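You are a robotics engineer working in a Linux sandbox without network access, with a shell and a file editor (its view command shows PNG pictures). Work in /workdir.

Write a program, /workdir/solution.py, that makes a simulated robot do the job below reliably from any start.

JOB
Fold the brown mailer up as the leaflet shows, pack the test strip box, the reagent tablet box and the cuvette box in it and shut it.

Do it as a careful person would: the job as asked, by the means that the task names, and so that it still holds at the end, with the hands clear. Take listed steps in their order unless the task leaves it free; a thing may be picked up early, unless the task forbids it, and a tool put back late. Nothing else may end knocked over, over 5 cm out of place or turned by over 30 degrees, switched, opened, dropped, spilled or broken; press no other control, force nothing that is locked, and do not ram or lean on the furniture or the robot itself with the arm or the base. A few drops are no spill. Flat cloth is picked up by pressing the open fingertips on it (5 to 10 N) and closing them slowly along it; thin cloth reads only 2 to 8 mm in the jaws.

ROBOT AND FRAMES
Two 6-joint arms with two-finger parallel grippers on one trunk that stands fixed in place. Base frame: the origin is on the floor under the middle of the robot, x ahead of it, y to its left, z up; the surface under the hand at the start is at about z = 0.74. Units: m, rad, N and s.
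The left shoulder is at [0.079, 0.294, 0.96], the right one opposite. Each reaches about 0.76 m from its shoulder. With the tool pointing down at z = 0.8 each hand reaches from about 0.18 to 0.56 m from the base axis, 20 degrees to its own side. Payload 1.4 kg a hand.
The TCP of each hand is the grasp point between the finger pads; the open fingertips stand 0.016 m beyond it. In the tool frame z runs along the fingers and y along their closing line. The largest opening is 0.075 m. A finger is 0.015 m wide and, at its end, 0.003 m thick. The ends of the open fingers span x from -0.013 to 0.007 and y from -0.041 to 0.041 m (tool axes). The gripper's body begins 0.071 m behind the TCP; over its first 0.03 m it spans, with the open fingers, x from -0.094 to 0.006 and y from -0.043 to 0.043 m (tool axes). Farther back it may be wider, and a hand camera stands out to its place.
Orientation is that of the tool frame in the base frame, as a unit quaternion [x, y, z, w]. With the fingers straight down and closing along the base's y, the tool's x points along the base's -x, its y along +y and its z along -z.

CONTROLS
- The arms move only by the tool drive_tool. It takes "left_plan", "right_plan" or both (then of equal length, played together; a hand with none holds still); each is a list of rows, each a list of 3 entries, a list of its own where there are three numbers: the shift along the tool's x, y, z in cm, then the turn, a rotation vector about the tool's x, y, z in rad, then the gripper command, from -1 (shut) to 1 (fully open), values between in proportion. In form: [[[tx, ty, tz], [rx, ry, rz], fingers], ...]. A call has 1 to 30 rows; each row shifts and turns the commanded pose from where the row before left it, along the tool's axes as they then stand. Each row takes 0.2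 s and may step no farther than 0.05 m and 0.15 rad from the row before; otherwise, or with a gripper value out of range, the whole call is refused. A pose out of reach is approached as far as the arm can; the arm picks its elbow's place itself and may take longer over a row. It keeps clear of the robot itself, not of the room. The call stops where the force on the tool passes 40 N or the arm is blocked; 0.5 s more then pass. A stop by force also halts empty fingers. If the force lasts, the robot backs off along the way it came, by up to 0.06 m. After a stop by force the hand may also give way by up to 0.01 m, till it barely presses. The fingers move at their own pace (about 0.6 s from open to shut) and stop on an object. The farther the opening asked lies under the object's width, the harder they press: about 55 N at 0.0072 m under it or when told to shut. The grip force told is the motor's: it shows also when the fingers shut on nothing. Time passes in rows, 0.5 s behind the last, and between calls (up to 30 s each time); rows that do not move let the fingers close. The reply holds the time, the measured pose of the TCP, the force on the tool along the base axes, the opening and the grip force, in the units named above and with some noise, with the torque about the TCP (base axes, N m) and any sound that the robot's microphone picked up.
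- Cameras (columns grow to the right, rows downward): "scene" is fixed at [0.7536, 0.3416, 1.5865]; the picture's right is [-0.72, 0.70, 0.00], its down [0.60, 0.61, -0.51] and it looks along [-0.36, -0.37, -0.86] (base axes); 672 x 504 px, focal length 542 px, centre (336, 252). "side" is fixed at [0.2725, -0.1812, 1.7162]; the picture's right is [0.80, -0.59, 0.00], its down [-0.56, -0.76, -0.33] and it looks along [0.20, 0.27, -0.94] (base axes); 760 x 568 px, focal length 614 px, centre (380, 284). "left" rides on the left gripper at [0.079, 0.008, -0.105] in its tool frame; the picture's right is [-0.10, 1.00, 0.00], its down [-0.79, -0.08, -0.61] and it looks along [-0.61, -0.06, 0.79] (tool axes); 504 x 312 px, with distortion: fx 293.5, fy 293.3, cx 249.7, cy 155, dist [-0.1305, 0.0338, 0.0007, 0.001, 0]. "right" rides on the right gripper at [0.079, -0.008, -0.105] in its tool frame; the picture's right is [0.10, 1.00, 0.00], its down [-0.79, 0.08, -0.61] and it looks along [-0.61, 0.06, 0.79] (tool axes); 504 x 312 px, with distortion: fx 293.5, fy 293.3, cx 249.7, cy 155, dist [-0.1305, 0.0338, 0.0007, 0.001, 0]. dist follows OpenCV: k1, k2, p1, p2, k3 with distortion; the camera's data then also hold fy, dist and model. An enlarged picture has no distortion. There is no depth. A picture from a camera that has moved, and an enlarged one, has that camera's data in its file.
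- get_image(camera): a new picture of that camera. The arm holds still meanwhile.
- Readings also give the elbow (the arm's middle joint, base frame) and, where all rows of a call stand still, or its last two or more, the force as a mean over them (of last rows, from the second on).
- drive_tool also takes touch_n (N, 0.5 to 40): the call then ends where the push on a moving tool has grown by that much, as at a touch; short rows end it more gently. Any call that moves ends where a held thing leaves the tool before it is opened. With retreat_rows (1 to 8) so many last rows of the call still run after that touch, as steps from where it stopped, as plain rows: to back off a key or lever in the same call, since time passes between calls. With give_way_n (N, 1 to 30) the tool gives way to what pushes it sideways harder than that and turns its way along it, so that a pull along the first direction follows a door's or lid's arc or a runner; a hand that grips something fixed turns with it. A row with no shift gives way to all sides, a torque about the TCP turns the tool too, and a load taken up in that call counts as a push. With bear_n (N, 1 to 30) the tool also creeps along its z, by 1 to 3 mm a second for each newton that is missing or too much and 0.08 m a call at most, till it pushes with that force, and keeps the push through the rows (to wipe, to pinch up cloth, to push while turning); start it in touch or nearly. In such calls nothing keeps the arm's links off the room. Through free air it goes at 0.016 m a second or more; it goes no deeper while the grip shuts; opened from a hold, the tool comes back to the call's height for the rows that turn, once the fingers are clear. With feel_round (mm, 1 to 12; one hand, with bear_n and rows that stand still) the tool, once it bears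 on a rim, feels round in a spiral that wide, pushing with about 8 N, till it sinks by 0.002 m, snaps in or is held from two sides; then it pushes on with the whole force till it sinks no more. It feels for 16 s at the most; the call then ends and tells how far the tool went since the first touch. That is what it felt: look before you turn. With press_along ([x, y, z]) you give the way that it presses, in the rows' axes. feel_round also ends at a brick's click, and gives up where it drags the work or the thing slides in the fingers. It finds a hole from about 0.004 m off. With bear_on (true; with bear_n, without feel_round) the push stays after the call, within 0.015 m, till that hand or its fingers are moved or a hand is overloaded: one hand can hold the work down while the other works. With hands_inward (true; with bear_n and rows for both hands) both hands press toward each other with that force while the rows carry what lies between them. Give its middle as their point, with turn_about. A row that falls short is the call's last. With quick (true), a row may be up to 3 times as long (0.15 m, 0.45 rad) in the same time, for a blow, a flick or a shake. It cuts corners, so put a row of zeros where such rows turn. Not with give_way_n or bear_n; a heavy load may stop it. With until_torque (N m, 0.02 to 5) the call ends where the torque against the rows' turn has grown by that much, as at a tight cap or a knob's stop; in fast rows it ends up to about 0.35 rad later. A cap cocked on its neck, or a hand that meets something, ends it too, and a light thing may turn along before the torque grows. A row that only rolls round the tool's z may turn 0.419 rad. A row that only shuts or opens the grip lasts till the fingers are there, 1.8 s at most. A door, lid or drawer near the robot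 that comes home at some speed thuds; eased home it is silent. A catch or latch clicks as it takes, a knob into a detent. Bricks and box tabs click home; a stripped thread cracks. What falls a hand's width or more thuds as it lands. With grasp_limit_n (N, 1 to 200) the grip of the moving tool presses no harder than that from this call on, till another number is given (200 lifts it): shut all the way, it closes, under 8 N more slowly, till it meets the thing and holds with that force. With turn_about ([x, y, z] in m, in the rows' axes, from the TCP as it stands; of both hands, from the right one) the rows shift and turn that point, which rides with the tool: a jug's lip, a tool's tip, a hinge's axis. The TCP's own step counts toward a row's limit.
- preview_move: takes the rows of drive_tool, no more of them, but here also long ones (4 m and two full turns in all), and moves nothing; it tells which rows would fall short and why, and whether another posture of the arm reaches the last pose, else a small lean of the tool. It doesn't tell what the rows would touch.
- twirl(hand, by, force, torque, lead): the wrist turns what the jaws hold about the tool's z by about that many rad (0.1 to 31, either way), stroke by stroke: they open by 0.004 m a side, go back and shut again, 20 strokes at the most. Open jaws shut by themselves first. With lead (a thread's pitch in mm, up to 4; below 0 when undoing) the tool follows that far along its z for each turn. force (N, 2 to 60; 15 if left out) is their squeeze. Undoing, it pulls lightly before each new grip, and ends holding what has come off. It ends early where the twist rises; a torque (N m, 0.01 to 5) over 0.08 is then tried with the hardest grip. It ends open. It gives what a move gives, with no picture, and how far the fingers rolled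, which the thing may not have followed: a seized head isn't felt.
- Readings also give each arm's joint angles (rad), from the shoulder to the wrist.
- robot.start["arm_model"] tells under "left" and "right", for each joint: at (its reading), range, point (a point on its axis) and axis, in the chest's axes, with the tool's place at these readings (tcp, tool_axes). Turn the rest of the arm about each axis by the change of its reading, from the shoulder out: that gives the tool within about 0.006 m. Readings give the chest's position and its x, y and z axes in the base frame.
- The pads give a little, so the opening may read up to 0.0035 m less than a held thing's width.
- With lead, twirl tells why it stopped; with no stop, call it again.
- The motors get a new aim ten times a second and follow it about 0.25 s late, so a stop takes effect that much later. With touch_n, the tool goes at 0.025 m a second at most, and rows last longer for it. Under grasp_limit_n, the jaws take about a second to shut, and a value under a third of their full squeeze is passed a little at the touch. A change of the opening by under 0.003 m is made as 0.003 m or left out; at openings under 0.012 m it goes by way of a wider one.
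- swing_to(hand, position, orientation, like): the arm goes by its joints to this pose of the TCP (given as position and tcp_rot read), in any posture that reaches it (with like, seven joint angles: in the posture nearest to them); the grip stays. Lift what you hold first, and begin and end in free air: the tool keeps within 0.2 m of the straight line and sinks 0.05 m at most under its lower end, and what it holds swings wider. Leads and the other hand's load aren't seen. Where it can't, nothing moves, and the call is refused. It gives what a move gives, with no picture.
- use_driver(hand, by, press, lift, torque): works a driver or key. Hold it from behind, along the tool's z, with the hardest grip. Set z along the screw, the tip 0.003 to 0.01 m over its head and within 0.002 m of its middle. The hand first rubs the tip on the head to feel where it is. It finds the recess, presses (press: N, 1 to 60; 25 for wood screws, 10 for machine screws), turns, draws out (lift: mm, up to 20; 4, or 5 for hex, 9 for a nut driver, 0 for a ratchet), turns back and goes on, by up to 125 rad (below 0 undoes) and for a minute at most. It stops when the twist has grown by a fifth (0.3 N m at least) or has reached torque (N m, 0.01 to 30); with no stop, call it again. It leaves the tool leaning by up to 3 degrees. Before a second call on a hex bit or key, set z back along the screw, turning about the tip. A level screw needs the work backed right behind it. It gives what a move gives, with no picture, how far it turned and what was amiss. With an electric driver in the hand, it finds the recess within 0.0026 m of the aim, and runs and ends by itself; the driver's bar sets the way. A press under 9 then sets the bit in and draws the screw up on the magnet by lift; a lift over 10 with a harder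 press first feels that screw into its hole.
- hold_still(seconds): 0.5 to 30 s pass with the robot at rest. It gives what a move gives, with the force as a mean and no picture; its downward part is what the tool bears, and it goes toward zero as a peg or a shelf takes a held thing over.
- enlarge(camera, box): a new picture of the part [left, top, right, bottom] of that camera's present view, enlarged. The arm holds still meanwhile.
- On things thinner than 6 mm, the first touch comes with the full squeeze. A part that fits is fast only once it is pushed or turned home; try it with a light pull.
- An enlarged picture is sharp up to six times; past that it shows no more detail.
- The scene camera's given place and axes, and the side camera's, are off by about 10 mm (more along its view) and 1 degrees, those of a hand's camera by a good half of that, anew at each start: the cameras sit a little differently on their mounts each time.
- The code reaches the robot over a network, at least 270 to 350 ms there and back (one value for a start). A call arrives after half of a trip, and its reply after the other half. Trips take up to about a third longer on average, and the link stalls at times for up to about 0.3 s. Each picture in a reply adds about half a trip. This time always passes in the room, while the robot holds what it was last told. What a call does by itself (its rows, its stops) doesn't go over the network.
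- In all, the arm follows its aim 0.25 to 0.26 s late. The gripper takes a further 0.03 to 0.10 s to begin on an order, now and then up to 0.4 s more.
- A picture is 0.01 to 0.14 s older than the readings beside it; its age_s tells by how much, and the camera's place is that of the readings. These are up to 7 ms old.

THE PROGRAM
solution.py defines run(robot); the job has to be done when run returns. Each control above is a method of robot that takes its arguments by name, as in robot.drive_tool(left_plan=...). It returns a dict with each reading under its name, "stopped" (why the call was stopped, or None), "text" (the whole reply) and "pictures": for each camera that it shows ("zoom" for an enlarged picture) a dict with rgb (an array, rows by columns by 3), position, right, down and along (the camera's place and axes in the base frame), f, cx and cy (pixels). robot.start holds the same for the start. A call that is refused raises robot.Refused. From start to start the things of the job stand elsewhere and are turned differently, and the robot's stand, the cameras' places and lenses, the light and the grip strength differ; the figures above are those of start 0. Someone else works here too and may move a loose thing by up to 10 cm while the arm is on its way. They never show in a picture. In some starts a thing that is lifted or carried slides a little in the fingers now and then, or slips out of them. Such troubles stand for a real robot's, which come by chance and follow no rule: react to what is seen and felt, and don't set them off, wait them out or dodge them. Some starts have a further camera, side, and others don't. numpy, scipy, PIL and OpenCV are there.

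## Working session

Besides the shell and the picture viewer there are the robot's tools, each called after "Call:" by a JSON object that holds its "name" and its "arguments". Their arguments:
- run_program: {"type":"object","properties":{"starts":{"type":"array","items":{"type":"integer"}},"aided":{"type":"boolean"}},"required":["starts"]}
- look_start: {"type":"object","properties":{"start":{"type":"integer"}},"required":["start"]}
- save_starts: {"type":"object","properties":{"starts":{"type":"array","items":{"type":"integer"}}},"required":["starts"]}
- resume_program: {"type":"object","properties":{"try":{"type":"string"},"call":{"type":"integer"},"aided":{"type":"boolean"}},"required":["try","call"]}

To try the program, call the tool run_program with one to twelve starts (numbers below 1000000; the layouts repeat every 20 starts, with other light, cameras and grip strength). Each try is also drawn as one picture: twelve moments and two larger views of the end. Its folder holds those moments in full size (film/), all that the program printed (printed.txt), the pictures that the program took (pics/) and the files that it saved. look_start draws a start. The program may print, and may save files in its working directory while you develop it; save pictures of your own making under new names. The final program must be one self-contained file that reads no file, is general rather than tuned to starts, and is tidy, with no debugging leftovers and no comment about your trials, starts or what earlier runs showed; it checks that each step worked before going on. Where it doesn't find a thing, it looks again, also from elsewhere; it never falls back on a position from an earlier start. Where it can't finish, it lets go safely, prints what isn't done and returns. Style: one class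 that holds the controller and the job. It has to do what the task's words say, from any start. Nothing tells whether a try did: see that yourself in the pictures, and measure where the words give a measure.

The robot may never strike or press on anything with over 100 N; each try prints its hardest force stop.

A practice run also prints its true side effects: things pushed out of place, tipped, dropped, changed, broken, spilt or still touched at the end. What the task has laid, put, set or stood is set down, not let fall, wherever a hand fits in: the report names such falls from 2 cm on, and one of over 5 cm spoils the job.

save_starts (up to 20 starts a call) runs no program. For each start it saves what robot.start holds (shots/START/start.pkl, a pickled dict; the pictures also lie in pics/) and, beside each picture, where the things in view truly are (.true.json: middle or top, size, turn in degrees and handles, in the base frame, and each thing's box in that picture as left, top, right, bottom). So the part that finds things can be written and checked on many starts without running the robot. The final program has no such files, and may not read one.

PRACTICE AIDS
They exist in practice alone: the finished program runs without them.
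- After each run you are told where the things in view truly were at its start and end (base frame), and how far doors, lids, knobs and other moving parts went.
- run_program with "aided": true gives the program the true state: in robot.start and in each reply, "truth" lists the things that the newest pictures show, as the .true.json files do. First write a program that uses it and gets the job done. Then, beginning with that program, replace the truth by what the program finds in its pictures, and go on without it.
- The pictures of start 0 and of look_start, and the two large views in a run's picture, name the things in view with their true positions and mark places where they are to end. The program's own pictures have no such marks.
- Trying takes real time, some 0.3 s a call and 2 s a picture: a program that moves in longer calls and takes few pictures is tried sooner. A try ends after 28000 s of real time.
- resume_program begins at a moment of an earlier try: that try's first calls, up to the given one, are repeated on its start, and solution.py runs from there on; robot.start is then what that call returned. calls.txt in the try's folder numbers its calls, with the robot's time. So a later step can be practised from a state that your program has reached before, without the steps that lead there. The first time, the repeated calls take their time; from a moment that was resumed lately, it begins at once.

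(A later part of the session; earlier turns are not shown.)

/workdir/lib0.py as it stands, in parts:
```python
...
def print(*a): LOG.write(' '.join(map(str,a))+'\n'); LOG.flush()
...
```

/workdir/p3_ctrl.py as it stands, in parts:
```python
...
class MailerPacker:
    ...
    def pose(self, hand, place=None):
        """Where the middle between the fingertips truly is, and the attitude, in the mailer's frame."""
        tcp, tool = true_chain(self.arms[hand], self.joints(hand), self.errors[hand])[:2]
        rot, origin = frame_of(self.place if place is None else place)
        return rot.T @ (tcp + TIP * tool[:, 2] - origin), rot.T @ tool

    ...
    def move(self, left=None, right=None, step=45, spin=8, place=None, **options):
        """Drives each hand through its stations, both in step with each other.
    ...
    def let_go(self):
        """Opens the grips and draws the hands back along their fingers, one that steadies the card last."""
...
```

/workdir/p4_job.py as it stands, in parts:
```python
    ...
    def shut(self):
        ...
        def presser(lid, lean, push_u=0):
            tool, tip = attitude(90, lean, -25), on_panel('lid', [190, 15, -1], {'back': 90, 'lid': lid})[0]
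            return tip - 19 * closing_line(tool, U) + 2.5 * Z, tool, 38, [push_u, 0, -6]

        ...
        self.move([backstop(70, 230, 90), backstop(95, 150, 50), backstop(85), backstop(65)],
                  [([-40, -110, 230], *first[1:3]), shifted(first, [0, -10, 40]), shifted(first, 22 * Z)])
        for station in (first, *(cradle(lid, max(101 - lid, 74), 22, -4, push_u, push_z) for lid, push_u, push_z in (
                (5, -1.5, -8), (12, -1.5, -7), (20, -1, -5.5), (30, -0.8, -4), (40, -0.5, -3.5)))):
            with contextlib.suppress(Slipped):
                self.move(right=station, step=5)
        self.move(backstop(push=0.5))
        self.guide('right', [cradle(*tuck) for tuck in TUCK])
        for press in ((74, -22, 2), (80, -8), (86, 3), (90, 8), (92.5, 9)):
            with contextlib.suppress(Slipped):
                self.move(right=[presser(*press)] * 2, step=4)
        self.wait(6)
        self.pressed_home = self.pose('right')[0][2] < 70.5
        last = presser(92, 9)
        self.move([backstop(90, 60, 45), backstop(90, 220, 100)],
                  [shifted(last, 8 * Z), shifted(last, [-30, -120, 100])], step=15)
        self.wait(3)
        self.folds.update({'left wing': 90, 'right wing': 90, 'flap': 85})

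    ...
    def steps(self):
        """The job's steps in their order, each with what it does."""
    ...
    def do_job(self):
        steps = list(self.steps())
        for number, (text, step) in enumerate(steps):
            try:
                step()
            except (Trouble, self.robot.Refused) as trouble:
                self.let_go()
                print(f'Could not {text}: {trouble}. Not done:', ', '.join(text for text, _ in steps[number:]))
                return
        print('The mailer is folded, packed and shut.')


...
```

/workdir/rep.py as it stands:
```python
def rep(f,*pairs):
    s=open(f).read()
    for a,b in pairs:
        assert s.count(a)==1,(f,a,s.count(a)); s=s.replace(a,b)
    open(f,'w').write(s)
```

```bash
cd /workdir && cat p3_ctrl.py
```

```text
class Trouble(Exception):
    """A step of the job could not be done."""


class Interrupted(Trouble):
    """A move did not go as planned; the step can be tried again."""


class Slipped(Interrupted):
    """What the fingers pressed on has slid out of them."""


class MailerPacker:
    """The controller of both arms, and the job."""

    def __init__(self, robot):
        self.robot = robot
        self.reading = robot.start
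        chest = np.array(robot.start['chest position'])
        self.arms = {hand: nominal_arm(robot.start['arm_model'][hand], chest) for hand in HANDS}
        self.errors = {hand: USUAL_ERRORS.copy() for hand in HANDS}
        self.aim = {hand: self.read_pose(hand) for hand in HANDS}
        self.opening = {hand: self.gap(hand) for hand in HANDS}
        self.place = None
        self.folds = dict.fromkeys(PANELS, 0.0)
        self.free_depth = None
        self.free_sides = -SURE_WIDTH, SURE_WIDTH
        self.boxes = {}
        self.views = []
        self.clicks = 0
        self.pressed_home = False

    # ---- Where the hands are

    def read_pose(self, hand):
        return (np.array(self.reading[hand + '_position']) * 1000,
                Rotation.from_quat(self.reading[hand + '_tcp_rot']).as_matrix())

    def gap(self, hand):
        return self.reading[hand + '_finger_gap'] * 1000

    def joints(self, hand):
        coarse = np.array(self.reading[hand + '_joint angles'])[JOINTS]
        return solve_joints(lambda q: chain(self.arms[hand], q), *self.read_pose(hand), coarse)[0]

    def pose(self, hand, place=None):
        """Where the middle between the fingertips truly is, and the attitude, in the mailer's frame."""
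        tcp, tool = true_chain(self.arms[hand], self.joints(hand), self.errors[hand])[:2]
        rot, origin = frame_of(self.place if place is None else place)
        return rot.T @ (tcp + TIP * tool[:, 2] - origin), rot.T @ tool

    # ---- Moving

    def command_for(self, hand, tip, tool, push, joints, place):
        """The pose to command so that the fingertips stand at tip and exert push."""
        arm, errors = self.arms[hand], self.errors[hand]
        rot, origin = frame_of(place)
        tip, tool = rot @ tip + origin, rot @ tool
        joints = solve_joints(lambda q: true_chain(arm, q, errors), tip - TIP * tool[:, 2], tool, joints)[0]
        points, axes = true_chain(arm, joints, errors)[2:]
        give = (np.cross(axes, tip - points) @ (rot @ push[:3]) + axes @ (rot @ push[3:])) / JOINT_STIFFNESS
        return chain(arm, joints + give)[:2]

    def wrist_stop(self, hand):
        return WRIST_STOP - max(self.errors[hand][3], 0)

    def can_reach(self, hand, station):
        """Whether a hand can take a station over the table, clear of the robot and of what stands around."""
        arm, (tip, tool) = self.arms[hand], station[:2]
        joints, miss = solve_joints(lambda q: true_chain(arm, q, self.errors[hand]),
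                                    tip + TABLE * Z - TIP * tool[:, 2], tool, self.joints(hand))
        margin = np.minimum(joints - arm['range'][:, 0], arm['range'][:, 1] - joints).min()
        x, y, z = (tip + HAND_CORNERS @ tool.T).T
        hits = (x < ROBOT_FRONT) & (z < 200) | (x > self.free_depth + 20) & (np.abs(y) < 280)
        hits |= (y < self.free_sides[0] - 5) | (y > self.free_sides[1] + 5)
        hits |= np.hypot(x - arm['points'][1, 0], y - arm['points'][1, 1]) < 80
        return (miss < 1 and margin > 0.06 and joints[2] > ELBOW_STOP and joints[3] < self.wrist_stop(hand)
                and not hits.any())

    def move(self, left=None, right=None, step=45, spin=8, place=None, **options):
        """Drives each hand through its stations, both in step with each other.

        A station is (tip, attitude[, opening[, push]]). step and spin limit a row, in mm and degrees.
        """
        place = self.place if place is None else place
        ways = {hand: [] if way is None else way if isinstance(way, list) else [way]
                for hand, way in zip(HANDS, (left, right))}
        joints, rows = {hand: self.joints(hand) for hand in HANDS}, {hand: [] for hand in HANDS}
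        for k in range(max(map(len, ways.values()))):
            ends, moving = dict(self.aim), [hand for hand in HANDS if k < len(ways[hand])]
            for hand in moving:
                tip, tool, opening, push = (*ways[hand][k], None, None)[:4]
                push = np.r_[[] if push is None else push, np.zeros(6)][:6]
                ends[hand] = self.command_for(hand, np.array(tip, float), tool, push, joints[hand], place)
                self.opening[hand] = self.opening[hand] if opening is None else opening
            for poses in list(rows_between(self.aim, ends, step, spin)):
                for hand in moving:
                    poses[hand], joints[hand] = within_limits(self.arms[hand], *poses[hand], joints[hand],
                                                              self.wrist_stop(hand))
                for aim in list(rows_between(self.aim, poses, 46, 8.4)):
                    for hand, (tcp, tool) in self.aim.items():
                        rows[hand].append([(tool.T @ (aim[hand][0] - tcp) / 10).tolist(),
                                           turn_vector(tool.T @ aim[hand][1]).tolist(),
                                           float(np.clip(2 * self.opening[hand] / OPEN - 1, -1, 1))])
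                    self.aim = aim
        for k in range(0, len(rows['left']), 30):
            self.reading = self.robot.drive_tool(left_plan=rows['left'][k:k + 30],
                                                 right_plan=rows['right'][k:k + 30], **options)
            self.clicks += self.reading['text'].count('click')
            if self.reading['stopped'] or 'out of reach' in self.reading['text']:
                reason = self.reading['stopped'] or 'a pose was out of reach'
                self.settle()
                raise (Slipped if 'left the tool' in reason else Interrupted)(reason)

    def drive(self, hand, way, **options):
        self.move(**{hand: way}, **options)

    def sweep(self, hand, stick, start, end, drift):
        """Pushes a panel round its crease, which shifts by drift(), from the angle start to end.

        stick(angle) gives the station. The finger is kept on its arc, a little ahead of where it has got to.
        """
        angles = np.arange(start - 20, end + 20)
        arc = np.array([stick(angle)[0] for angle in angles])
        reached, offset = start, np.zeros(3)
        for _ in range(int(end - start) // 10 + 3):
            tip, tool, opening, push = stick(min(reached + 14, end))
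            self.drive(hand, (tip + drift() + offset, tool, opening, push), step=8)
            misses = arc + drift() - self.pose(hand)[0]
            nearest = np.linalg.norm(misses, axis=1).argmin()
            offset += 0.7 * misses[nearest] + push * (angles[nearest] < reached + 5)
            offset *= min(1, 22 / np.linalg.norm(offset))
            reached = max(reached, angles[nearest])
            if reached >= end:
                return

    def guide(self, hand, stations):
        """Takes a hand through its stations, making up for how far its load pushes it off each."""
        offset = np.zeros(3)
        for tip, tool, opening, push in stations:
            for _ in range(3):
                with contextlib.suppress(Slipped):
                    self.drive(hand, [(tip + offset, tool, opening, push)] * 2, step=5)
                miss = tip - self.pose(hand)[0]
                offset = tool @ np.clip(tool.T @ (offset + 0.7 * miss), [-20, -20, -5], [20, 20, 4])
                if np.linalg.norm(miss) < 3:
                    break

    def rider(self, hand, point):
        """A function that tells how far a point that rides with this hand has gone since now."""
        tip, tool = self.pose(hand)
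        arm = tool.T @ (np.array(point) - tip)

        def drift():
            tip_now, tool_now = self.pose(hand)
            return tip_now + tool_now @ arm - point
        return drift

    def wait(self, seconds):
        self.reading = self.robot.hold_still(seconds=seconds)

    def settle(self):
        """Sets the commanded poses anew where the hands stand; stops and long rows of steps blur them."""
        for hand in HANDS:
            tcp, tool = self.aim[hand] = self.read_pose(hand)
            with contextlib.suppress(self.robot.Refused):
                self.reading = self.robot.swing_to(hand=hand, position=(tcp / 1000).tolist(),
                                                   orientation=Rotation.from_matrix(tool).as_quat().tolist(),
                                                   like=self.reading[hand + '_joint angles'])

    def pinches_card(self, hand):
        return 0.5 < self.gap(hand) < 7

    def let_go(self):
        """Opens the grips and draws the hands back along their fingers, one that steadies the card last."""
        for hand in sorted(HANDS, key=self.pinches_card):
            gap = self.gap(hand)
            here = (*self.pose(hand, BASE), 26 if self.pinches_card(hand) else 0 if gap < 1 else max(gap + 8, 56))
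            with contextlib.suppress(Interrupted):
                self.drive(hand, [here] * 4 + [backed(here, np.clip(170 - here[0][2], 0, 100))], place=BASE,
                           step=20, grasp_limit_n=200)

    def attempt(self, action, done, *outcomes, tries=3):
        """Repeats an action till a look shows its result. outcomes are the folds that it may leave."""
        reason = 'it did not take'
        for _ in range(tries):
            if done():
                return
            try:
                action()
            except Interrupted as trouble:
                reason = str(trouble)
                self.let_go()
            self.survey(*outcomes)
        if not done():
            raise Trouble(reason)

    # ---- Seeing

    def view_of(self, name, picture):
        """A picture with its camera's true pose and the maps that the fits use."""
        view = {key: picture[key] for key in ('rgb', 'f', 'fy', 'cx', 'cy', 'dist') if key in picture}
        view['rot'] = Rotation.from_matrix([picture['right'], picture['down'], picture['along']]).as_matrix()
        view['eye'] = np.array(picture['position']) * 1000
        view['brown'] = brownness(view['rgb'])
        view['hidden'] = np.zeros(view['brown'].shape, np.uint8)
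        view['depth'] = 900.0
        if name in HANDS:
            tcp, tool = self.read_pose(name)
            view.update(depth=145.0, joints=self.joints(name),
                        mount=(view['rot'] @ tool, tool.T @ (view['eye'] - tcp)))
            view['rot'], view['eye'] = self.hand_camera(name, view, self.errors[name])
            view['hidden'] = own_fingers(view['rgb']).astype(np.uint8)
            view['brown'][view['hidden'] > 0] = 0
        return view

    def hand_camera(self, hand, view, errors):
        tcp, tool = true_chain(self.arms[hand], view['joints'], errors)[:2]
        return view['mount'][0] @ turn(-errors[12:15]) @ tool.T, tcp + tool @ (view['mount'][1] + errors[15:])

    def look(self, name):
        """A picture, taken again if the arm was still swinging."""
        for _ in range(3):
            view = self.view_of(name, self.robot.get_image(camera=name)['pictures'][name])
            if name not in HANDS or np.linalg.norm(view['mount'][1] - CAMERA * [1, SIDE[name], 1]) < 2.5:
                break
            self.wait(1)
        return view

    def look_from(self, postures, hands=HANDS, place=None):
        """Pictures by the hands' cameras from these postures."""
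        views = []
        for posture in postures:
            with contextlib.suppress(Interrupted):
                self.move(**{hand: [stance(hand, *posture, OPEN)] * 2 for hand in hands}, place=place)
            views += [self.look(hand) for hand in hands]
        return views

    def solve_errors(self, shots):
        """Finds both arms' errors and the blank's place from hand pictures fitted to the flat blank."""
        start, ends = self.place.copy(), {}
        for hand in HANDS:
            views = [view for name, view, _, _ in shots if name == hand]
            light = np.percentile([view['rgb'].max(2) for view in views], 70, axis=0).astype(np.float32)
            rot, eye = views[0]['mount']
            ends[hand] = views[0], [fingertip_pixel(light, guess)
                                    for guess in to_pixels(views[0], (FINGER_ENDS - eye) @ rot.T)]

        def state(z):
            return ({hand: USUAL_ERRORS + ERROR_SPREAD * z[18 * k:][:18] for k, hand in enumerate(HANDS)},
                    start + z[36:] * [30, 30, 5])

        def misses(z):
            errors, place = state(z)
            true_rot, true_origin = frame_of(place)
            out = [z]
            for hand, view, (seen_rot, seen_origin), weight in shots:
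                back = seen_rot @ true_rot.T
                rot, eye = self.hand_camera(hand, view, errors[hand])
                rot, eye = rot @ back.T, back @ (eye - true_origin) + seen_origin
                out.append(weight @ np.r_[turn_vector(view['rot'] @ rot.T),
                                          view['rot'] @ (eye + view['depth'] * rot[2] - view['eye'])
                                          - view['depth'] * Z])
            for hand, (view, pixels) in ends.items():
                rot, eye = view['mount'][0] @ turn(-errors[hand][12:15]), view['mount'][1] + errors[hand][15:]
                out.append(2 * (to_pixels(view, (FINGER_ENDS - eye) @ rot.T) - pixels).ravel())
            return np.concatenate(out)

        result = least_squares(misses, np.zeros(39), loss='soft_l1', f_scale=2, max_nfev=15)
        self.errors, self.place = state(result.x)
        return result.cost / len(shots)

    def calibrate(self):
        """Learns where the hands truly are from pictures of the flat blank; gives the misfit that is left."""
        level = np.array([np.clip(self.place[0], 340, 380), self.place[1], 0])
        shots = []
        for posture in CALIBRATION:
            for hand, view in zip(HANDS, self.look_from([posture], place=level)):
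                place = rough_fit([view], self.place, {})[0]
                fit = fit_mailer([view], place, {}, [1e-3] * 3, camera_doubt=(4.5, 15), reach=24)
                if fit and fit['count'] > 70:
                    spread = 2 * fit['spread'][3:, 3:] + np.diag([np.radians(0.1) ** 2] * 3 + [0.16] * 3)
                    shots.append((hand, fit['views'][0], frame_of(place),
                                  np.linalg.cholesky(np.linalg.inv(spread)).T))
        enough = all(sum(shot[0] == hand for shot in shots) >= 4 for hand in HANDS)
        return self.solve_errors(shots) if enough else np.inf

    def viewpoint(self):
        return np.clip(self.place, [300, -30, -10], [430, 30, 10])

    def survey(self, *outcomes, hands=HANDS):
        """Looks at the mailer to find its place and folds, which are as before or near one of the outcomes."""
        for postures, place in ((WATCH, self.viewpoint()), (SEARCH[:2], BASE)):
            self.views = self.look_from(postures, hands, place)
            if hands == HANDS:
                self.settle()
            if self.estimate(self.views, outcomes):
                return
        raise Interrupted('the mailer is not where it was')

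    def estimate(self, views, outcomes):
        views = [against_table(view, self.free_depth) for view in views]
        creases = [name for name in PANELS if any(name in outcome for outcome in outcomes)]
        doubts = {name: 2 for name in ('front', 'back', 'lid')} | {name: 8 for name in creases}
        start = self.place
        for _ in range(4):
            place, folds = max((rough_fit(views, start, {**self.folds, **outcome}, creases)
                                for outcome in (*outcomes, {})), key=lambda state: covered_card(views, *state))
            fit = fit_mailer(views, place, folds, [5, 5, 2], doubts, reach=10)
            if not fit or fit['count'] < 0.3 * fit['expected']:
                start = wide_fit(views, start, self.folds)
            elif np.linalg.norm((fit['place'] - start)[:2]) > 25:
                start = fit['place']
            else:
                self.place, self.folds = fit['place'], fit['folds']
                self.folds['floor'] *= self.folds['back'] < 28  # a raised lid no longer weighs the blank over
                return True
        return False
```

```bash
cd /workdir && sed -n 268,294p p4_job.py; cat dev.py; cat rep.py
```

```text
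        for push in (7.5, 9.5, 11.5):  # the finger may go deeper only once the wall is steep
            if self.pose('right')[0][0] < -82:
                self.move(right=[stick(72, push, over=9)] * 2)
        self.move(right=[stick(angle, 6 if angle < 125 else 7.5, over=18)
                         for angle in (78, 90, 105, 120, 130, 140, 146, 150, 150)], step=8)
        self.wait(6)
        self.move(right=[stick(angle) for angle in (130, 110, 90)] + [stick(75, off=5), backed(stick(75, off=5), 60)],
                  step=15)
        self.move(up)

    def overfold_back(self):
        """Draws the back wall and the lid so far over that they spring back to upright."""
        def stick(angle, radius, lean_u, lean_v, over=0, push=0, off=0):
            tool, rot = attitude(-90, lean_u, lean_v), about(-V, angle)
            return ([54, -20, CARD / 2] + rot @ [radius, 0, -CARD / 2] + over * tool[:, 2]
                    + (4 + off) * closing_line(tool, U), tool, 0, push * rot[:, 2])

        down, up = self.holder(0, -150, attitude(0, 0, -30), 20)
        start = self.folds['back']
        self.move(stance('left', (60, 120, 250), (-90, -35, 40), 0), stance('right', (-20, 190, 100), (0, 0, 30), 0))
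        self.move(stick(start, 220, -35, 40, -20, off=12), down[0])
        self.move(stick(start, 220, -35, 40, 25, off=12), down)
        self.move([stick(angle, 220, -32, 37, 25, 1) for angle in np.linspace(start + 3, 88, 3)], step=20)
        self.move([stick(100, 220, -15, 25, 25, 1.4), stick(112, 195, 0, 20, 0, 1.5), stick(125, 140, 0, 20, 0, 2.1),
                   stick(135, 85, 0, 20, 0, 3.5)], step=15)
        self.move([stick(angle, 70, 0, 20, 0, 7) for angle in (143, 147, 147)], step=5)
        self.wait(6)


# ======== development only
import pickle, time, os, sys, glob, traceback
np.set_printoptions(precision=1,suppress=True,linewidth=220)
LOG=open('log.txt','w');T0=time.time()
def log(*a): LOG.write(' '.join(map(str,a))+'\n'); LOG.flush()
NM={'front wall':'front','back wall':'back','lid':'lid','tuck flap':'flap'}
for _h in HANDS: NM.update({f'{_h} front ear':f'{_h} front ear',f'{_h} back ear':f'{_h} back ear',f'{_h} outer wall':f'{_h} outer',f'{_h} wall top':f'{_h} top',f'{_h} inner wall':f'{_h} inner',f'{_h} lid wing':f'{_h} wing'})
def short(n): return ''.join(w[0] for w in n.split()) if ' ' in n else n
class Spy:
    def __init__(s,robot,n=0,truth={}): s.r=robot; s.start=robot.start; s.Refused=robot.Refused; s.n=n; s.truth={**truth,**{t['name']:t for t in robot.start.get('truth',[])}}
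    def __getattr__(s,k):
        def f(**kw):
            s.n+=1; r=getattr(s.r,k)(**kw)
            s.truth.update({t['name']:t for t in r.get('truth') or []})
            return r
        return f
_fb=find_boxes
def find_boxes(view,name):
    R=_fb(view,name); t=DEV.tbox(name)
    if sys._getframe(1).f_code.co_name=='close_look' or sys._getframe(2).f_code.co_name=='close_look':
        log(f'B #{DEV.robot.n} {short(name)}',*[f'{r[0]:.2f} {r[1]} err {None if t is None else np.r_[(r[1]-t)[:2],((r[1]-t)[2]+90)%180-90]}' for r in R if r[0]>.4]); DEV.dump('box',dict(views=[view],name=name,truth=t))
    elif name=='cuvette box': DEV.dump('far',dict(views=[view],truth={b:DEV.tbox(b) for b in BOXES}))
    return R
class Dev(MailerPacker):
    TRUTH=False; DUMP=True; BLIND=False
    def survey(s,*a,**k):
        if not s.BLIND: return super().survey(*a,**k)
        s.place=s.tplace(); s.folds.update(s.tfolds()); s.folds['floor']*=s.folds['back']<30; s.last.update(U=0,V=0,TH=0)
    def __init__(s,robot,ck=None):
        global DEV; DEV=s
        if ck:
            if isinstance(ck,tuple):
                fh=open(f'/workdir/runs/{ck[0]}/states.pkl','rb'); d=None
                try:
                    while 1:
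                        e=pickle.load(fh)
                        if e['calls']==ck[1]: d=e
                except EOFError: pass
            else: d=pickle.load(open('/workdir/runs/'+ck+'.pkl','rb'))
            s.__dict__.update(d); s.robot=Spy(robot,d['calls'],d.get('truth',{})); s.reading={**s.reading,**robot.start}
        else: super().__init__(Spy(robot)); s.bias=np.zeros(3); s.next=0
        s.last={}; s.views=[]; s.__dict__.setdefault('clicks',0); s.__dict__.setdefault('pressed_home',False); s.__dict__.setdefault('free_sides',(-550,550))
    def save(s,name):
        d={k:v for k,v in s.__dict__.items() if k not in('robot','views')}; d['calls']=s.robot.n; d['truth']=s.robot.truth; d['reading']={k:v for k,v in s.reading.items() if k!='pictures'}
        pickle.dump(d,open(name+'.pkl','ab' if name=='states' else 'wb'))
    def dump(s,kind,d):
        if s.DUMP:
            d['views']=[{k:(cv2.imencode('.png',x)[1] if k=='rgb' else x) for k,x in v.items() if k not in('brown','hidden')} for v in d['views']]
            pickle.dump(d,open(f'{kind}_{s.robot.n:03d}_{len(glob.glob(kind+"_*")):03d}.pkl','wb'))
    def tbox(s,name):
        t=s.robot.truth.get(name)
        if t: return np.array([t['centre'][0]*1000,t['centre'][1]*1000,(t['yaw']+90+180)%360-180])+s.bias
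    def tplace(s): return s.tbox('brown mailer')
    def tfolds(s): return {NM[n[13:]]:t['now'] for n,t in s.robot.truth.items() if 'now' in t}|({'floor':s.robot.truth['brown mailer']['tilt']} if s.robot.truth else {})
    def state(s):
        if s.tplace() is None or s.place is None: return ''
        t=s.robot.truth['brown mailer']; st={**s.tfolds(),**dict(zip(('U','V','TH'),s.in_mailer_frame(s.tplace())))}
        o=' '.join(f'{short(k)}={v:.0f}' for k,v in st.items() if abs(v-s.last.get(k,0))>1.2); s.last.update({k:v for k,v in st.items() if abs(v-s.last.get(k,0))>1.2}); return o
    def move(s,left=None,right=None,**kw):
        try: super().move(left,right,**kw)
        finally:
            f=sys._getframe(1)
            while f.f_code.co_name in('drive','sweep','look_from','rest','guide'): f=f.f_back
            o=f"  #{s.robot.n} {f.f_code.co_name}:{f.f_lineno}"
            for h,w in zip(HANDS,(left,right)):
                if w is not None:
                    w=w[-1] if isinstance(w,list) else w; p=s.pose(h,kw.get('place'))[0]
                    o+=f" |{h[0]} {p.round().astype(int)} e{p-w[0]} F{np.round(s.reading[h+'_wrist_force']).astype(int)} g{s.gap(h):.1f}"
            ex=[l[:60]+l[60:][-70:] for l in s.reading['text'].split('\n') if not (l.startswith(('left_','right_','time','chest','stops so')) or 'joints allow' in l)]
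            log(o,*ex,'>',s.state()); s.save('states')
    def wait(s,seconds): super().wait(seconds); log(f'  #{s.robot.n} wait >',s.state()); s.save('states')
    def let_go(s): log('X let_go',repr(sys.exc_info()[1])); super().let_go()
    def solve_errors(s,shots):
        p=s.place; s.dump('cal',dict(views=[x[1] for x in shots],rest=[(x[0],x[2],x[3]) for x in shots],place=p,arms=s.arms)); c=super().solve_errors(shots)
        if s.tplace() is not None: s.bias=s.bias+s.place-s.tplace()
        log(f'C cost {c:.1f} shots {len(shots)} coarse {p} -> {s.place} bias {s.bias}'); return c
    def is_packed(s,name):
        sh=[round(float(share_inside(v,name,s.place)),2) for v in s.views]; t=s.tbox(name); t=None if t is None else s.in_mailer_frame(t)
        log('B inside',short(name),*sh,'true',t,s.robot.truth.get(name,{}).get('tilt'))
        return super().is_packed(name)
    def search(s):
        r=super().search(); log('B search',s.free_sides,{short(k):(len(v),v[:1]) for k,v in r.items()}); return r
    def estimate(s,views,creases):
        p,f=s.place.copy(),dict(s.folds); s.dump('sv',dict(views=views,place=p,folds=f,creases=creases,tplace=s.tplace(),tfolds=s.tfolds())); t0=time.time()
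        if not super().estimate(views,creases):
            log('X estimate failed')
            if not s.TRUTH: return False
        tf=s.tfolds()
        log(f'S #{s.robot.n} {s.place} err {None if s.tplace() is None else s.place-s.tplace()}',' '.join(f'{short(k)}={v:.0f}'+(f'({s.folds[k]:.0f})' if abs(s.folds[k]-v)>2.5 else '') for k,v in tf.items() if abs(v)>2.5 or abs(s.folds[k])>2.5) if tf else {short(k):round(v) for k,v in s.folds.items() if abs(v)>2})
        if s.TRUTH: s.place=s.tplace(); s.folds.update(tf); s.folds['floor']*=s.folds['back']<30
        s.last.update(U=0,V=0,TH=0); s.save('states'); return True
    def go(s,last=99):
        for i,(text,step) in enumerate(list(s.steps())):
            if s.next<=i<=last:
                log(f'== {i} {text}{s.free_depth if i==1 else str()}: call {s.robot.n} t {s.reading["time"]:.0f} real {time.time()-T0:.0f}'); s.next=i; s.save(f'ck{i}')
                try: step()
                except (Trouble,s.robot.Refused) as e: log('X FAILED',text,repr(e)); return
                except Exception: log('X',traceback.format_exc()); return
        s.next=last+1; s.save(f'ck{last+1}'); log(f'== end: call {s.robot.n} t {s.reading["time"]:.0f} real {time.time()-T0:.0f}')
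        for b in BOXES:
            if s.tbox(b) is not None: log('E',b,s.in_mailer_frame(s.tbox(b)),s.robot.truth[b]['centre'][2],s.robot.truth[b]['tilt'])
def rep(f,*pairs):
    s=open(f).read()
    for a,b in pairs:
        assert s.count(a)==1,(f,a,s.count(a)); s=s.replace(a,b)
    open(f,'w').write(s)
```

```bash
cd /workdir && for d in runs/083_*; do echo $d; grep -A100 '^== 19' $d/log.txt | grep -E 'shut:|wait|^S' | tail -7 | cut -c1-170; done | head -120
```

```text
runs/083_start100
  #614 shut:1414 |r [-39  14  70] e[ 0.8 -1.3 -3.4] F[-3 -2  1] g38.4 > lid=85 flap=94
  #615 shut:1414 |r [-39  13  67] e[ 0.7 -2.  -3.6] F[-3 -2  3] g38.4 > lid=89 flap=91
  #616 shut:1414 |r [-39  13  64] e[ 0.7 -1.9 -3.4] F[-2 -1  1] g38.4 > lid=91 flap=88
  #617 wait > 
  #618 shut:1418 |l [ 91 219 102] e[ 0.7 -0.7  2.3] F[-6 -2  1] g0.0 |r [ -70 -105  168] e[ 0.   0.2 -0.3] F[3 1 1] g38.4 > 
  #619 wait > 
S #630 [392.9   8.4  -0.8] err [0.8 0.2 0.1] lfe=90 lt=80 lo=90 li=99 rfe=90 ro=90 rt=81 front=89 ri=99 lbe=90 rbe=90 rw=90 lid=91(88) lw=90 back=91 flap=88(85)
runs/083_start101
  #564 shut:1414 |r [-39  13  71] e[ 0.8 -1.5 -2.6] F[-3 -2  2] g38.2 > lid=84 flap=95
  #565 shut:1414 |r [-39  14  68] e[ 1.2 -1.3 -2.5] F[-2 -2  3] g38.2 > lid=88 flap=92
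  #566 shut:1414 |r [-38  14  65] e[ 1.6 -1.4 -2.5] F[-2  0  2] g38.2 > lid=91 flap=89
  #567 wait > 
  #568 shut:1418 |l [ 91 219 101] e[ 1.1 -0.5  1. ] F[-4 -3  2] g0.0 |r [ -70 -104  166] e[ 0.1  1.2 -1.7] F[ 0  0 -1] g38.2 > 
  #569 wait > 
S #580 [374.9   2.4   5.9] err [1.1 0.6 0.1] ro=90 rt=81 rfe=90 ri=99 rbe=90 front=89 lt=81 back=91 li=98 lo=90 rw=93(90) lbe=90 lfe=90 lw=90 lid=91(88) flap=89(85)
runs/083_start102
  #588 shut:1414 |r [-38  13  71] e[ 1.6 -1.5 -3.2] F[-2 -2  3] g38.0 > lid=84 flap=95
  #589 shut:1414 |r [-37  13  67] e[ 2.4 -1.6 -2.9] F[-4 -2  3] g38.0 > lid=88 flap=91
  #590 shut:1414 |r [-37  13  65] e[ 2.4 -1.6 -2.5] F[-2 -2  3] g38.0 > lid=91 flap=88
  #591 wait > 
  #592 shut:1418 |l [ 91 220 101] e[ 1.4 -0.3  0.8] F[-3 -1  1] g0.0 |r [ -70 -105  169] e[0.2 0.2 1.4] F[2 2 1] g38.0 > 
  #593 wait > 
S #604 [383.    2.2  -0.4] err [-0.4  0.5 -0.1] rfe=90 front=89 ro=90 rt=81 ri=98 rbe=90 lfe=90 back=91 lo=90 lt=82 lbe=90 li=98 lw=89 lid=91 rw=90 flap=88(85)
runs/083_start103
  #600 shut:1414 |r [-39  14  72] e[ 1.  -1.1 -2. ] F[-1 -2  3] g37.7 > lid=83 flap=96
  #601 shut:1414 |r [-38  14  67] e[ 1.8 -0.9 -2.8] F[-2 -1  2] g37.7 > lid=88 flap=91
  #602 shut:1414 |r [-38  14  65] e[ 1.6 -1.2 -1.9] F[-2  1  3] g37.7 > lid=90 flap=89
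  #603 wait > 
  #604 shut:1418 |l [ 90 220 101] e[ 0.  -0.3  1.2] F[-4 -1  0] g0.0 |r [ -69 -106  168] e[ 0.7 -0.7 -0.1] F[4 2 0] g37.7 > 
  #605 wait > 
S #616 [359.6   5.5  -4.2] err [0.8 0.7 0.1] li=99 lt=80 lfe=90 lo=90 lbe=90 front=89 ri=98 rt=81 lw=90 back=91 ro=90 rfe=90 rbe=90 rw=94(90) lid=90 flap=89(85)
runs/083_start104
  #553 shut:1414 |r [-38  14  72] e[ 2.  -1.4 -1.4] F[-2 -1  3] g37.8 > lid=83 flap=96
  #554 shut:1414 |r [-38  13  69] e[ 2.1 -1.5 -1.5] F[-3  0  3] g37.8 > lid=87 flap=92
  #555 shut:1414 |r [-37  14  65] e[ 2.4 -1.3 -2.6] F[-4 -2  2] g37.8 > lid=91 flap=89
  #556 wait > 
  #557 shut:1418 |l [ 90 220 101] e[0.4 0.1 1.1] F[-4 -2  0] g0.0 |r [ -70 -105  167] e[-0.   0.1 -0.9] F[ 1  1 -2] g37.8 > 
  #558 wait > 
S #569 [377.2   8.7   2.2] err [ 0.5 -1.   0.6] rfe=90 ro=90 rt=81 li=98 ri=98 lt=81 lfe=90 lo=90 rbe=90 front=89 lbe=90 back=91 rw=93(90) lw=89 lid=91(88) flap=89(85)
runs/083_start105
  #602 shut:1414 |r [-38  14  71] e[ 1.5 -0.6 -3. ] F[-5 -3  2] g39.0 > lid=84 flap=95
  #603 shut:1414 |r [-38  14  68] e[ 2.  -0.9 -2.5] F[-3  1  4] g39.0 > lid=88 flap=92
  #604 shut:1414 |r [-38  14  65] e[ 2.  -0.9 -1.9] F[-3  0  2] g39.0 > lid=90 flap=90
  #605 wait > 
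  #606 shut:1418 |l [ 90 219 101] e[ 0.  -1.2  1.2] F[ 6  2 -1] g0.0 |r [ -68 -105  166] e[ 1.8 -0.3 -1.4] F[1 1 0] g39.0 > 
  #607 wait > 
S #618 [402.4   5.3   0.5] err [0.6 1.1 0.5] ro=90 rfe=90 rt=81 rbe=90 front=89 ri=98 back=91 lt=81 li=98 lo=90 lfe=90 lbe=90 lw=89 rw=92 lid=90 flap=89(85)
runs/083_start108
  #588 shut:1414 |r [-38  13  72] e[ 2.  -1.7 -1.9] F[-1 -1  3] g37.8 > lid=84 flap=95
  #589 shut:1414 |r [-37  13  67] e[ 2.5 -2.2 -2.6] F[-4 -2  2] g37.8 > lid=88 flap=91
  #590 shut:1414 |r [-37  13  65] e[ 2.6 -2.1 -2.6] F[-2 -1  2] g37.8 > lid=91 flap=89
  #591 wait > 
  #592 shut:1418 |l [ 90 219 101] e[ 0.1 -1.3  0.7] F[-4 -2  1] g0.0 |r [ -70 -105  168] e[-0.3  0.   0.1] F[0 2 0] g37.8 > 
  #593 wait > 
S #604 [379.5   9.3   1.9] err [ 0.3 -0.1 -0.4] ro=90 rbe=90 rt=80 ri=99 rfe=90 back=91 li=98 lt=81 rw=92 lo=90 front=89 lfe=90 lbe=90 lw=91 lid=91(88) flap=89(85)
runs/083_start111
  #614 shut:1414 |r [-37  15  73] e[ 2.4 -0.2 -0.8] F[-1 -1  2] g37.5 > lid=83 flap=96
  #615 shut:1414 |r [-37  14  69] e[ 3.3 -0.8 -1.5] F[-3 -1  2] g37.5 > lid=88 flap=92
  #616 shut:1414 |r [-37  14  65] e[ 2.7 -1.1 -2.2] F[-1 -1  2] g37.5 > lid=91 flap=89
  #617 wait > 
  #618 shut:1418 |l [ 91 218 101] e[ 0.6 -2.4  0.9] F[-5 -2  1] g0.0 |r [ -68 -105  165] e[ 1.6  0.3 -3.2] F[3 1 0] g37.5 > 
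  #619 wait > 
S #630 [382.    4.9  -3.3] err [ 0.6  1.  -0.3] front=89 li=98 rfe=90 lfe=90 lt=82 lo=90 ro=90 rt=81 ri=98 lbe=90 back=91 rbe=90 lw=89 rw=90 lid=91 flap=89(85)
runs/083_start115
  #591 shut:1414 |r [-39  13  73] e[ 0.7 -1.6 -0.9] F[-3 -1  3] g38.9 > lid=83 flap=96
  #592 shut:1414 |r [-39  13  69] e[ 0.8 -1.7 -1. ] F[-3 -1  3] g38.9 > lid=88 flap=92
  #593 shut:1414 |r [-39  14  65] e[ 0.8 -1.4 -2.1] F[-3 -1  4] g38.9 > lid=91 flap=88
  #594 wait > 
  #595 shut:1418 |l [ 91 219 101] e[ 0.6 -0.6  1.5] F[-3 -1  1] g0.0 |r [ -70 -104  168] e[0.1 0.7 0.4] F[3 1 0] g38.9 > 
  #596 wait > 
S #607 [374.7   9.9   1.4] err [ 0.6 -1.4 -1. ] rbe=90 ro=90 back=91 rt=81 rw=94(90) lfe=90 ri=98 lt=81 lo=90 li=99 lid=91 front=89 lbe=90 flap=88(85) lw=89 rfe=90
runs/083_start119
  #572 shut:1414 |r [-38  14  71] e[ 1.4 -1.1 -2.6] F[-2  0  2] g38.3 > lid=84 flap=95
  #573 shut:1414 |r [-38  13  67] e[ 2.  -1.8 -2.9] F[-2 -2  3] g38.3 > lid=88 flap=91
  #574 shut:1414 |r [-37  13  64] e[ 2.3 -1.7 -3.2] F[-4 -2  1] g38.3 > lid=91 flap=88
  #575 wait > 
  #576 shut:1418 |l [ 89 220 101] e[-0.6 -0.4  0.6] F[ 5  2 -1] g0.0 |r [ -68 -104  166] e[ 1.4  1.  -1.6] F[ 2  2 -1] g38.3 > TH=1
  #577 wait > 
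S #588 [388.2  10.2   1.2] err [ 0.3 -1.4 -0.2] rbe=90 ro=90 back=91 rt=80 li=98 lt=81 rw=93(90) ri=99 lo=90 rfe=90 lid=91(88) lfe=90 lbe=90 lw=90 flap=88(85) front=89
runs/083_start70
  #543 shut:1414 |r [-39  14  72] e[ 0.8 -0.9 -1.6] F[-2 -1  2] g38.1 > lid=83 flap=96
  #544 shut:1414 |r [-39  14  68] e[ 1.2 -1.  -2.4] F[-3 -1  3] g38.1 > lid=88 flap=92
  #545 shut:1414 |r [-39  14  65] e[ 1.  -1.1 -2.3] F[-2 -1  3] g38.1 > lid=90 flap=89
  #546 wait > 
  #547 shut:1418 |l [ 90 220 100] e[ 0.1  0.4 -0.2] F[4 2 0] g0.0 |r [ -69 -105  167] e[ 0.4  0.1 -0.8] F[ 0  2 -2] g38.1 > 
  #548 wait > 
S #559 [397.6   3.3  -2. ] err [0.5 0.7 0.5] front=89 rfe=90 lfe=90 ro=90 lo=90 rt=81 lt=81 li=98 back=91 lbe=90 ri=98 lw=92 lid=90 rbe=90 flap=89(85) rw=93(90)
runs/083_start76
  #591 shut:1414 |r [-37  15  73] e[ 2.2 -0.3 -0.6] F[-1 -2  2] g37.6 > lid=81 flap=97
  #592 shut:1414 |r [-37  14  69] e[ 2.8 -1.  -0.7] F[-2 -1  2] g37.6 > lid=86 flap=94
  #593 shut:1414 |r [-37  14  67] e[ 2.5 -1.  -0.2] F[-3 -1  2] g37.6 > lid=88 flap=92
  #594 wait > 
  #595 shut:1418 |l [ 91 220 100] e[ 0.7 -0.4 -0. ] F[1 2 0] g0.0 |r [ -70 -104  169] e[-0.7  1.5  0.9] F[ 2  1 -1] g37.6 > 
  #596 wait > 
S #607 [379.1   6.3   0.6] err [ 1.   0.1 -0.5] ro=90 rfe=90 rt=81 ri=98 front=89 li=99 rbe=90 lt=80 lo=90 back=91 lfe=90 lbe=90 lw=89 rw=90 lid=88(92) flap=92(85)
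```

```bash
cd /workdir && cp p4_job.py old/p4_job_083.py && python3 - <<'E'
from rep import rep
rep('p4_job.py',
("""        for press in ((74, -22, 2), (80, -8), (86, 3), (90, 8), (92.5, 9)):
            with contextlib.suppress(Slipped):
                self.move(right=[presser(*press)] * 2, step=4)
""","""        for press in ((74, -22, 2), (80, -8), (86, 3), (90, 8), (92.5, 9), (93.5, 9), (94.5, 9)):
            with contextlib.suppress(Slipped):
                self.move(right=[presser(*press)] * 2, step=4)
            if press[0] > 92 and self.pose('right')[0][2] < 65.6:
                break
"""),
("""            except (Trouble, self.robot.Refused) as trouble:
                self.let_go()
                print(f'Could not {text}: {trouble}. Not done:', ', '.join(text for text, _ in steps[number:]))
                return
""","""            except Exception as trouble:
                with contextlib.suppress(self.robot.Refused):
                    self.let_go()
                print(f'Could not {text}: {trouble}. Not done:', ', '.join(text for text, _ in steps[number:]))
                return
            print(f'Done: {text}.')
"""))
E
cat p1_geom.py p2_vision.py p3_ctrl.py p4_job.py > solution.py && python3 -m py_compile solution.py && wc solution.py && grep -n -E "open\(|pickle|truth|import " solution.py; sed -n 1,60p p1_geom.py
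```

```text
 1483  9652 76949 solution.py
6:import contextlib
7:import itertools
8:from functools import partial
10:import cv2
11:import numpy as np
12:from scipy.optimize import least_squares
13:from scipy.spatial.transform import Rotation
"""Folds a roll-end mailer from its flat blank, packs three small boxes in it and shuts it.

Lengths are in mm and angles in degrees. The mailer's own frame has its origin on the table under
the middle of the floor panel, u toward the lid, v to the left and z up.
"""
import contextlib
import itertools
from functools import partial

import cv2
import numpy as np
from scipy.optimize import least_squares
from scipy.spatial.transform import Rotation

HANDS = ('left', 'right')
SIDE = {'left': 1, 'right': -1}
TABLE = 740.0
CARD = 3.0
TIP = 16.0
OPEN = 75.0
JOINTS = [0, 1, 3, 4, 5, 6]
U, V, Z = np.eye(3)
OTHER = {'left': 'right', 'right': 'left'}
BOXES = {'test strip box': (70, 42, 17), 'reagent tablet box': (66, 40, 18), 'cuvette box': (56, 44, 17)}
BASE = np.zeros(3)  # the place of the robot's own frame
PARKED = 430.0  # boxes wait this far to the side, clear of the folding
SURE_WIDTH = 500.0  # the hands stay within this y till they have seen more of the table
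ROBOT_FRONT = 172.0  # the hands stay ahead of this x, clear of the robot's frame

# An arm's errors: joint offsets, turn and shift of its mount, turn and shift of its camera (rad, mm).
USUAL_ERRORS = np.r_[0, 0.018, 0, 0, 0, 0, 0, -0.0165, 0, 0, 0, -2.5, np.zeros(6)]
ERROR_SPREAD = np.r_[0.015, 0.008, 0.006, 0.06, 0.06, 0.05, 0.006, 0.006, 0.004, 18, 12, 3, [0.008] * 3, 4.5, 4, 6]
WRIST_STOP, ELBOW_STOP = 1.45, 0.55  # rad; the wrist bends no more than this, and the elbow no less
WRIST_SAG = (7e-5, 6e-5)  # rad per mm that the hand's weight hangs off the two wrist joints
JOINT_STIFFNESS = np.array([300, 400, 250, 17, 15, 11]) * 1000.0  # N mm per rad
CAMERA = np.array([79, 8, -105])  # on the left hand, from its TCP
FINGER_ENDS = np.array([[5.1, 39.8, 15.5], [5.1, -39.8, 15.5]])  # as the hand's camera sees them
HAND_CORNERS = np.array([(x, k * y, z) for k in (1, -1) for x, y, z in (
    (-94, 55, -58), (100, 20, -116), (100, 20, -150), (-44, 60, -200))], float)  # from the fingertips

# Postures of the left hand for taking pictures: the fingertips' place, then heading and leans.
CALIBRATION = [((-40, 130, 160), (0, 0, 0)), ((0, 170, 70), (0, 0, 25)), ((110, 130, 60), (0, -20, 15)),
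               ((30, 170, 80), (-90, 0, 0)), ((0, 125, 100), (45, 0, 10)), ((-50, 125, 70), (-20, -12, 0))]
OVERVIEW = [((300, 200, 230), (0, 0, 10)), ((400, 130, 200), (0, -15, 10)), ((300, 350, 230), (-60, 0, 10))]
SEARCH = [((385, 250, 210), (-90, -10, 0)), ((385, 395, 210), (-90, -10, 0)), ((400, 400, 200), (0, -15, 0)),
          ((300, 430, 220), (0, 8, 0)), ((330, 340, 220), (70, -10, 0))]
WATCH = [((-30, 160, 170), (0, -10, 20)), ((10, 170, 170), (-90, -10, 10)), ((-40, 190, 110), (-45, 0, 15))]

# The way of the finger that rolls a side wall: v, z, the leans, the opening and the push along v and z.
SIDE_ROLL = [(205, 9, -10, 56, 0, 0, 0), (198, 30, -12, 56, 0, -0.5, 1.5), (183, 56, -16, 56, 0, -1, 1.5),
             (160, 82, -20, 56, 30, -1.5, 1), (132, 98, -24, 56, 58, -2, 0.5), (104, 103, -28, 56, 60, -2.5, 0),
             (85, 98, -28, 56, 60, -5.3, -1), (75, 89, -28, 54, 54, -4.5, -3.5), (70, 75, -28, 35, 46, -2.5, -6),
             (69, 61, -28, 18, 42, 0, -7.5), (61, 46, -28, 5, 46, 2, -6), (55, 28, -28, 0, 48, 3, -5),
             (56, 20, -28, 0, 46, 3, -3)]

# The way of the fingers that tuck the flap in: the angles of lid and flap, how far down the flap
# the finger bears, the lean and the push along u and z.
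TUCK = [(47, 74, 22, -4, 0, -3), (50, 82, 26, -12, 1, -3.5), (52, 95, 30, -20, 2.5, -4), (53, 108, 32, -25, 4, -4.5),
        (54, 120, 32, -25, 4.7, -4.8), (59, 119, 31, -25, 4.7, -4.8), (64, 115, 27, -25, 5, -5),
        (69, 110, 22, -25, 5, -5)]
```

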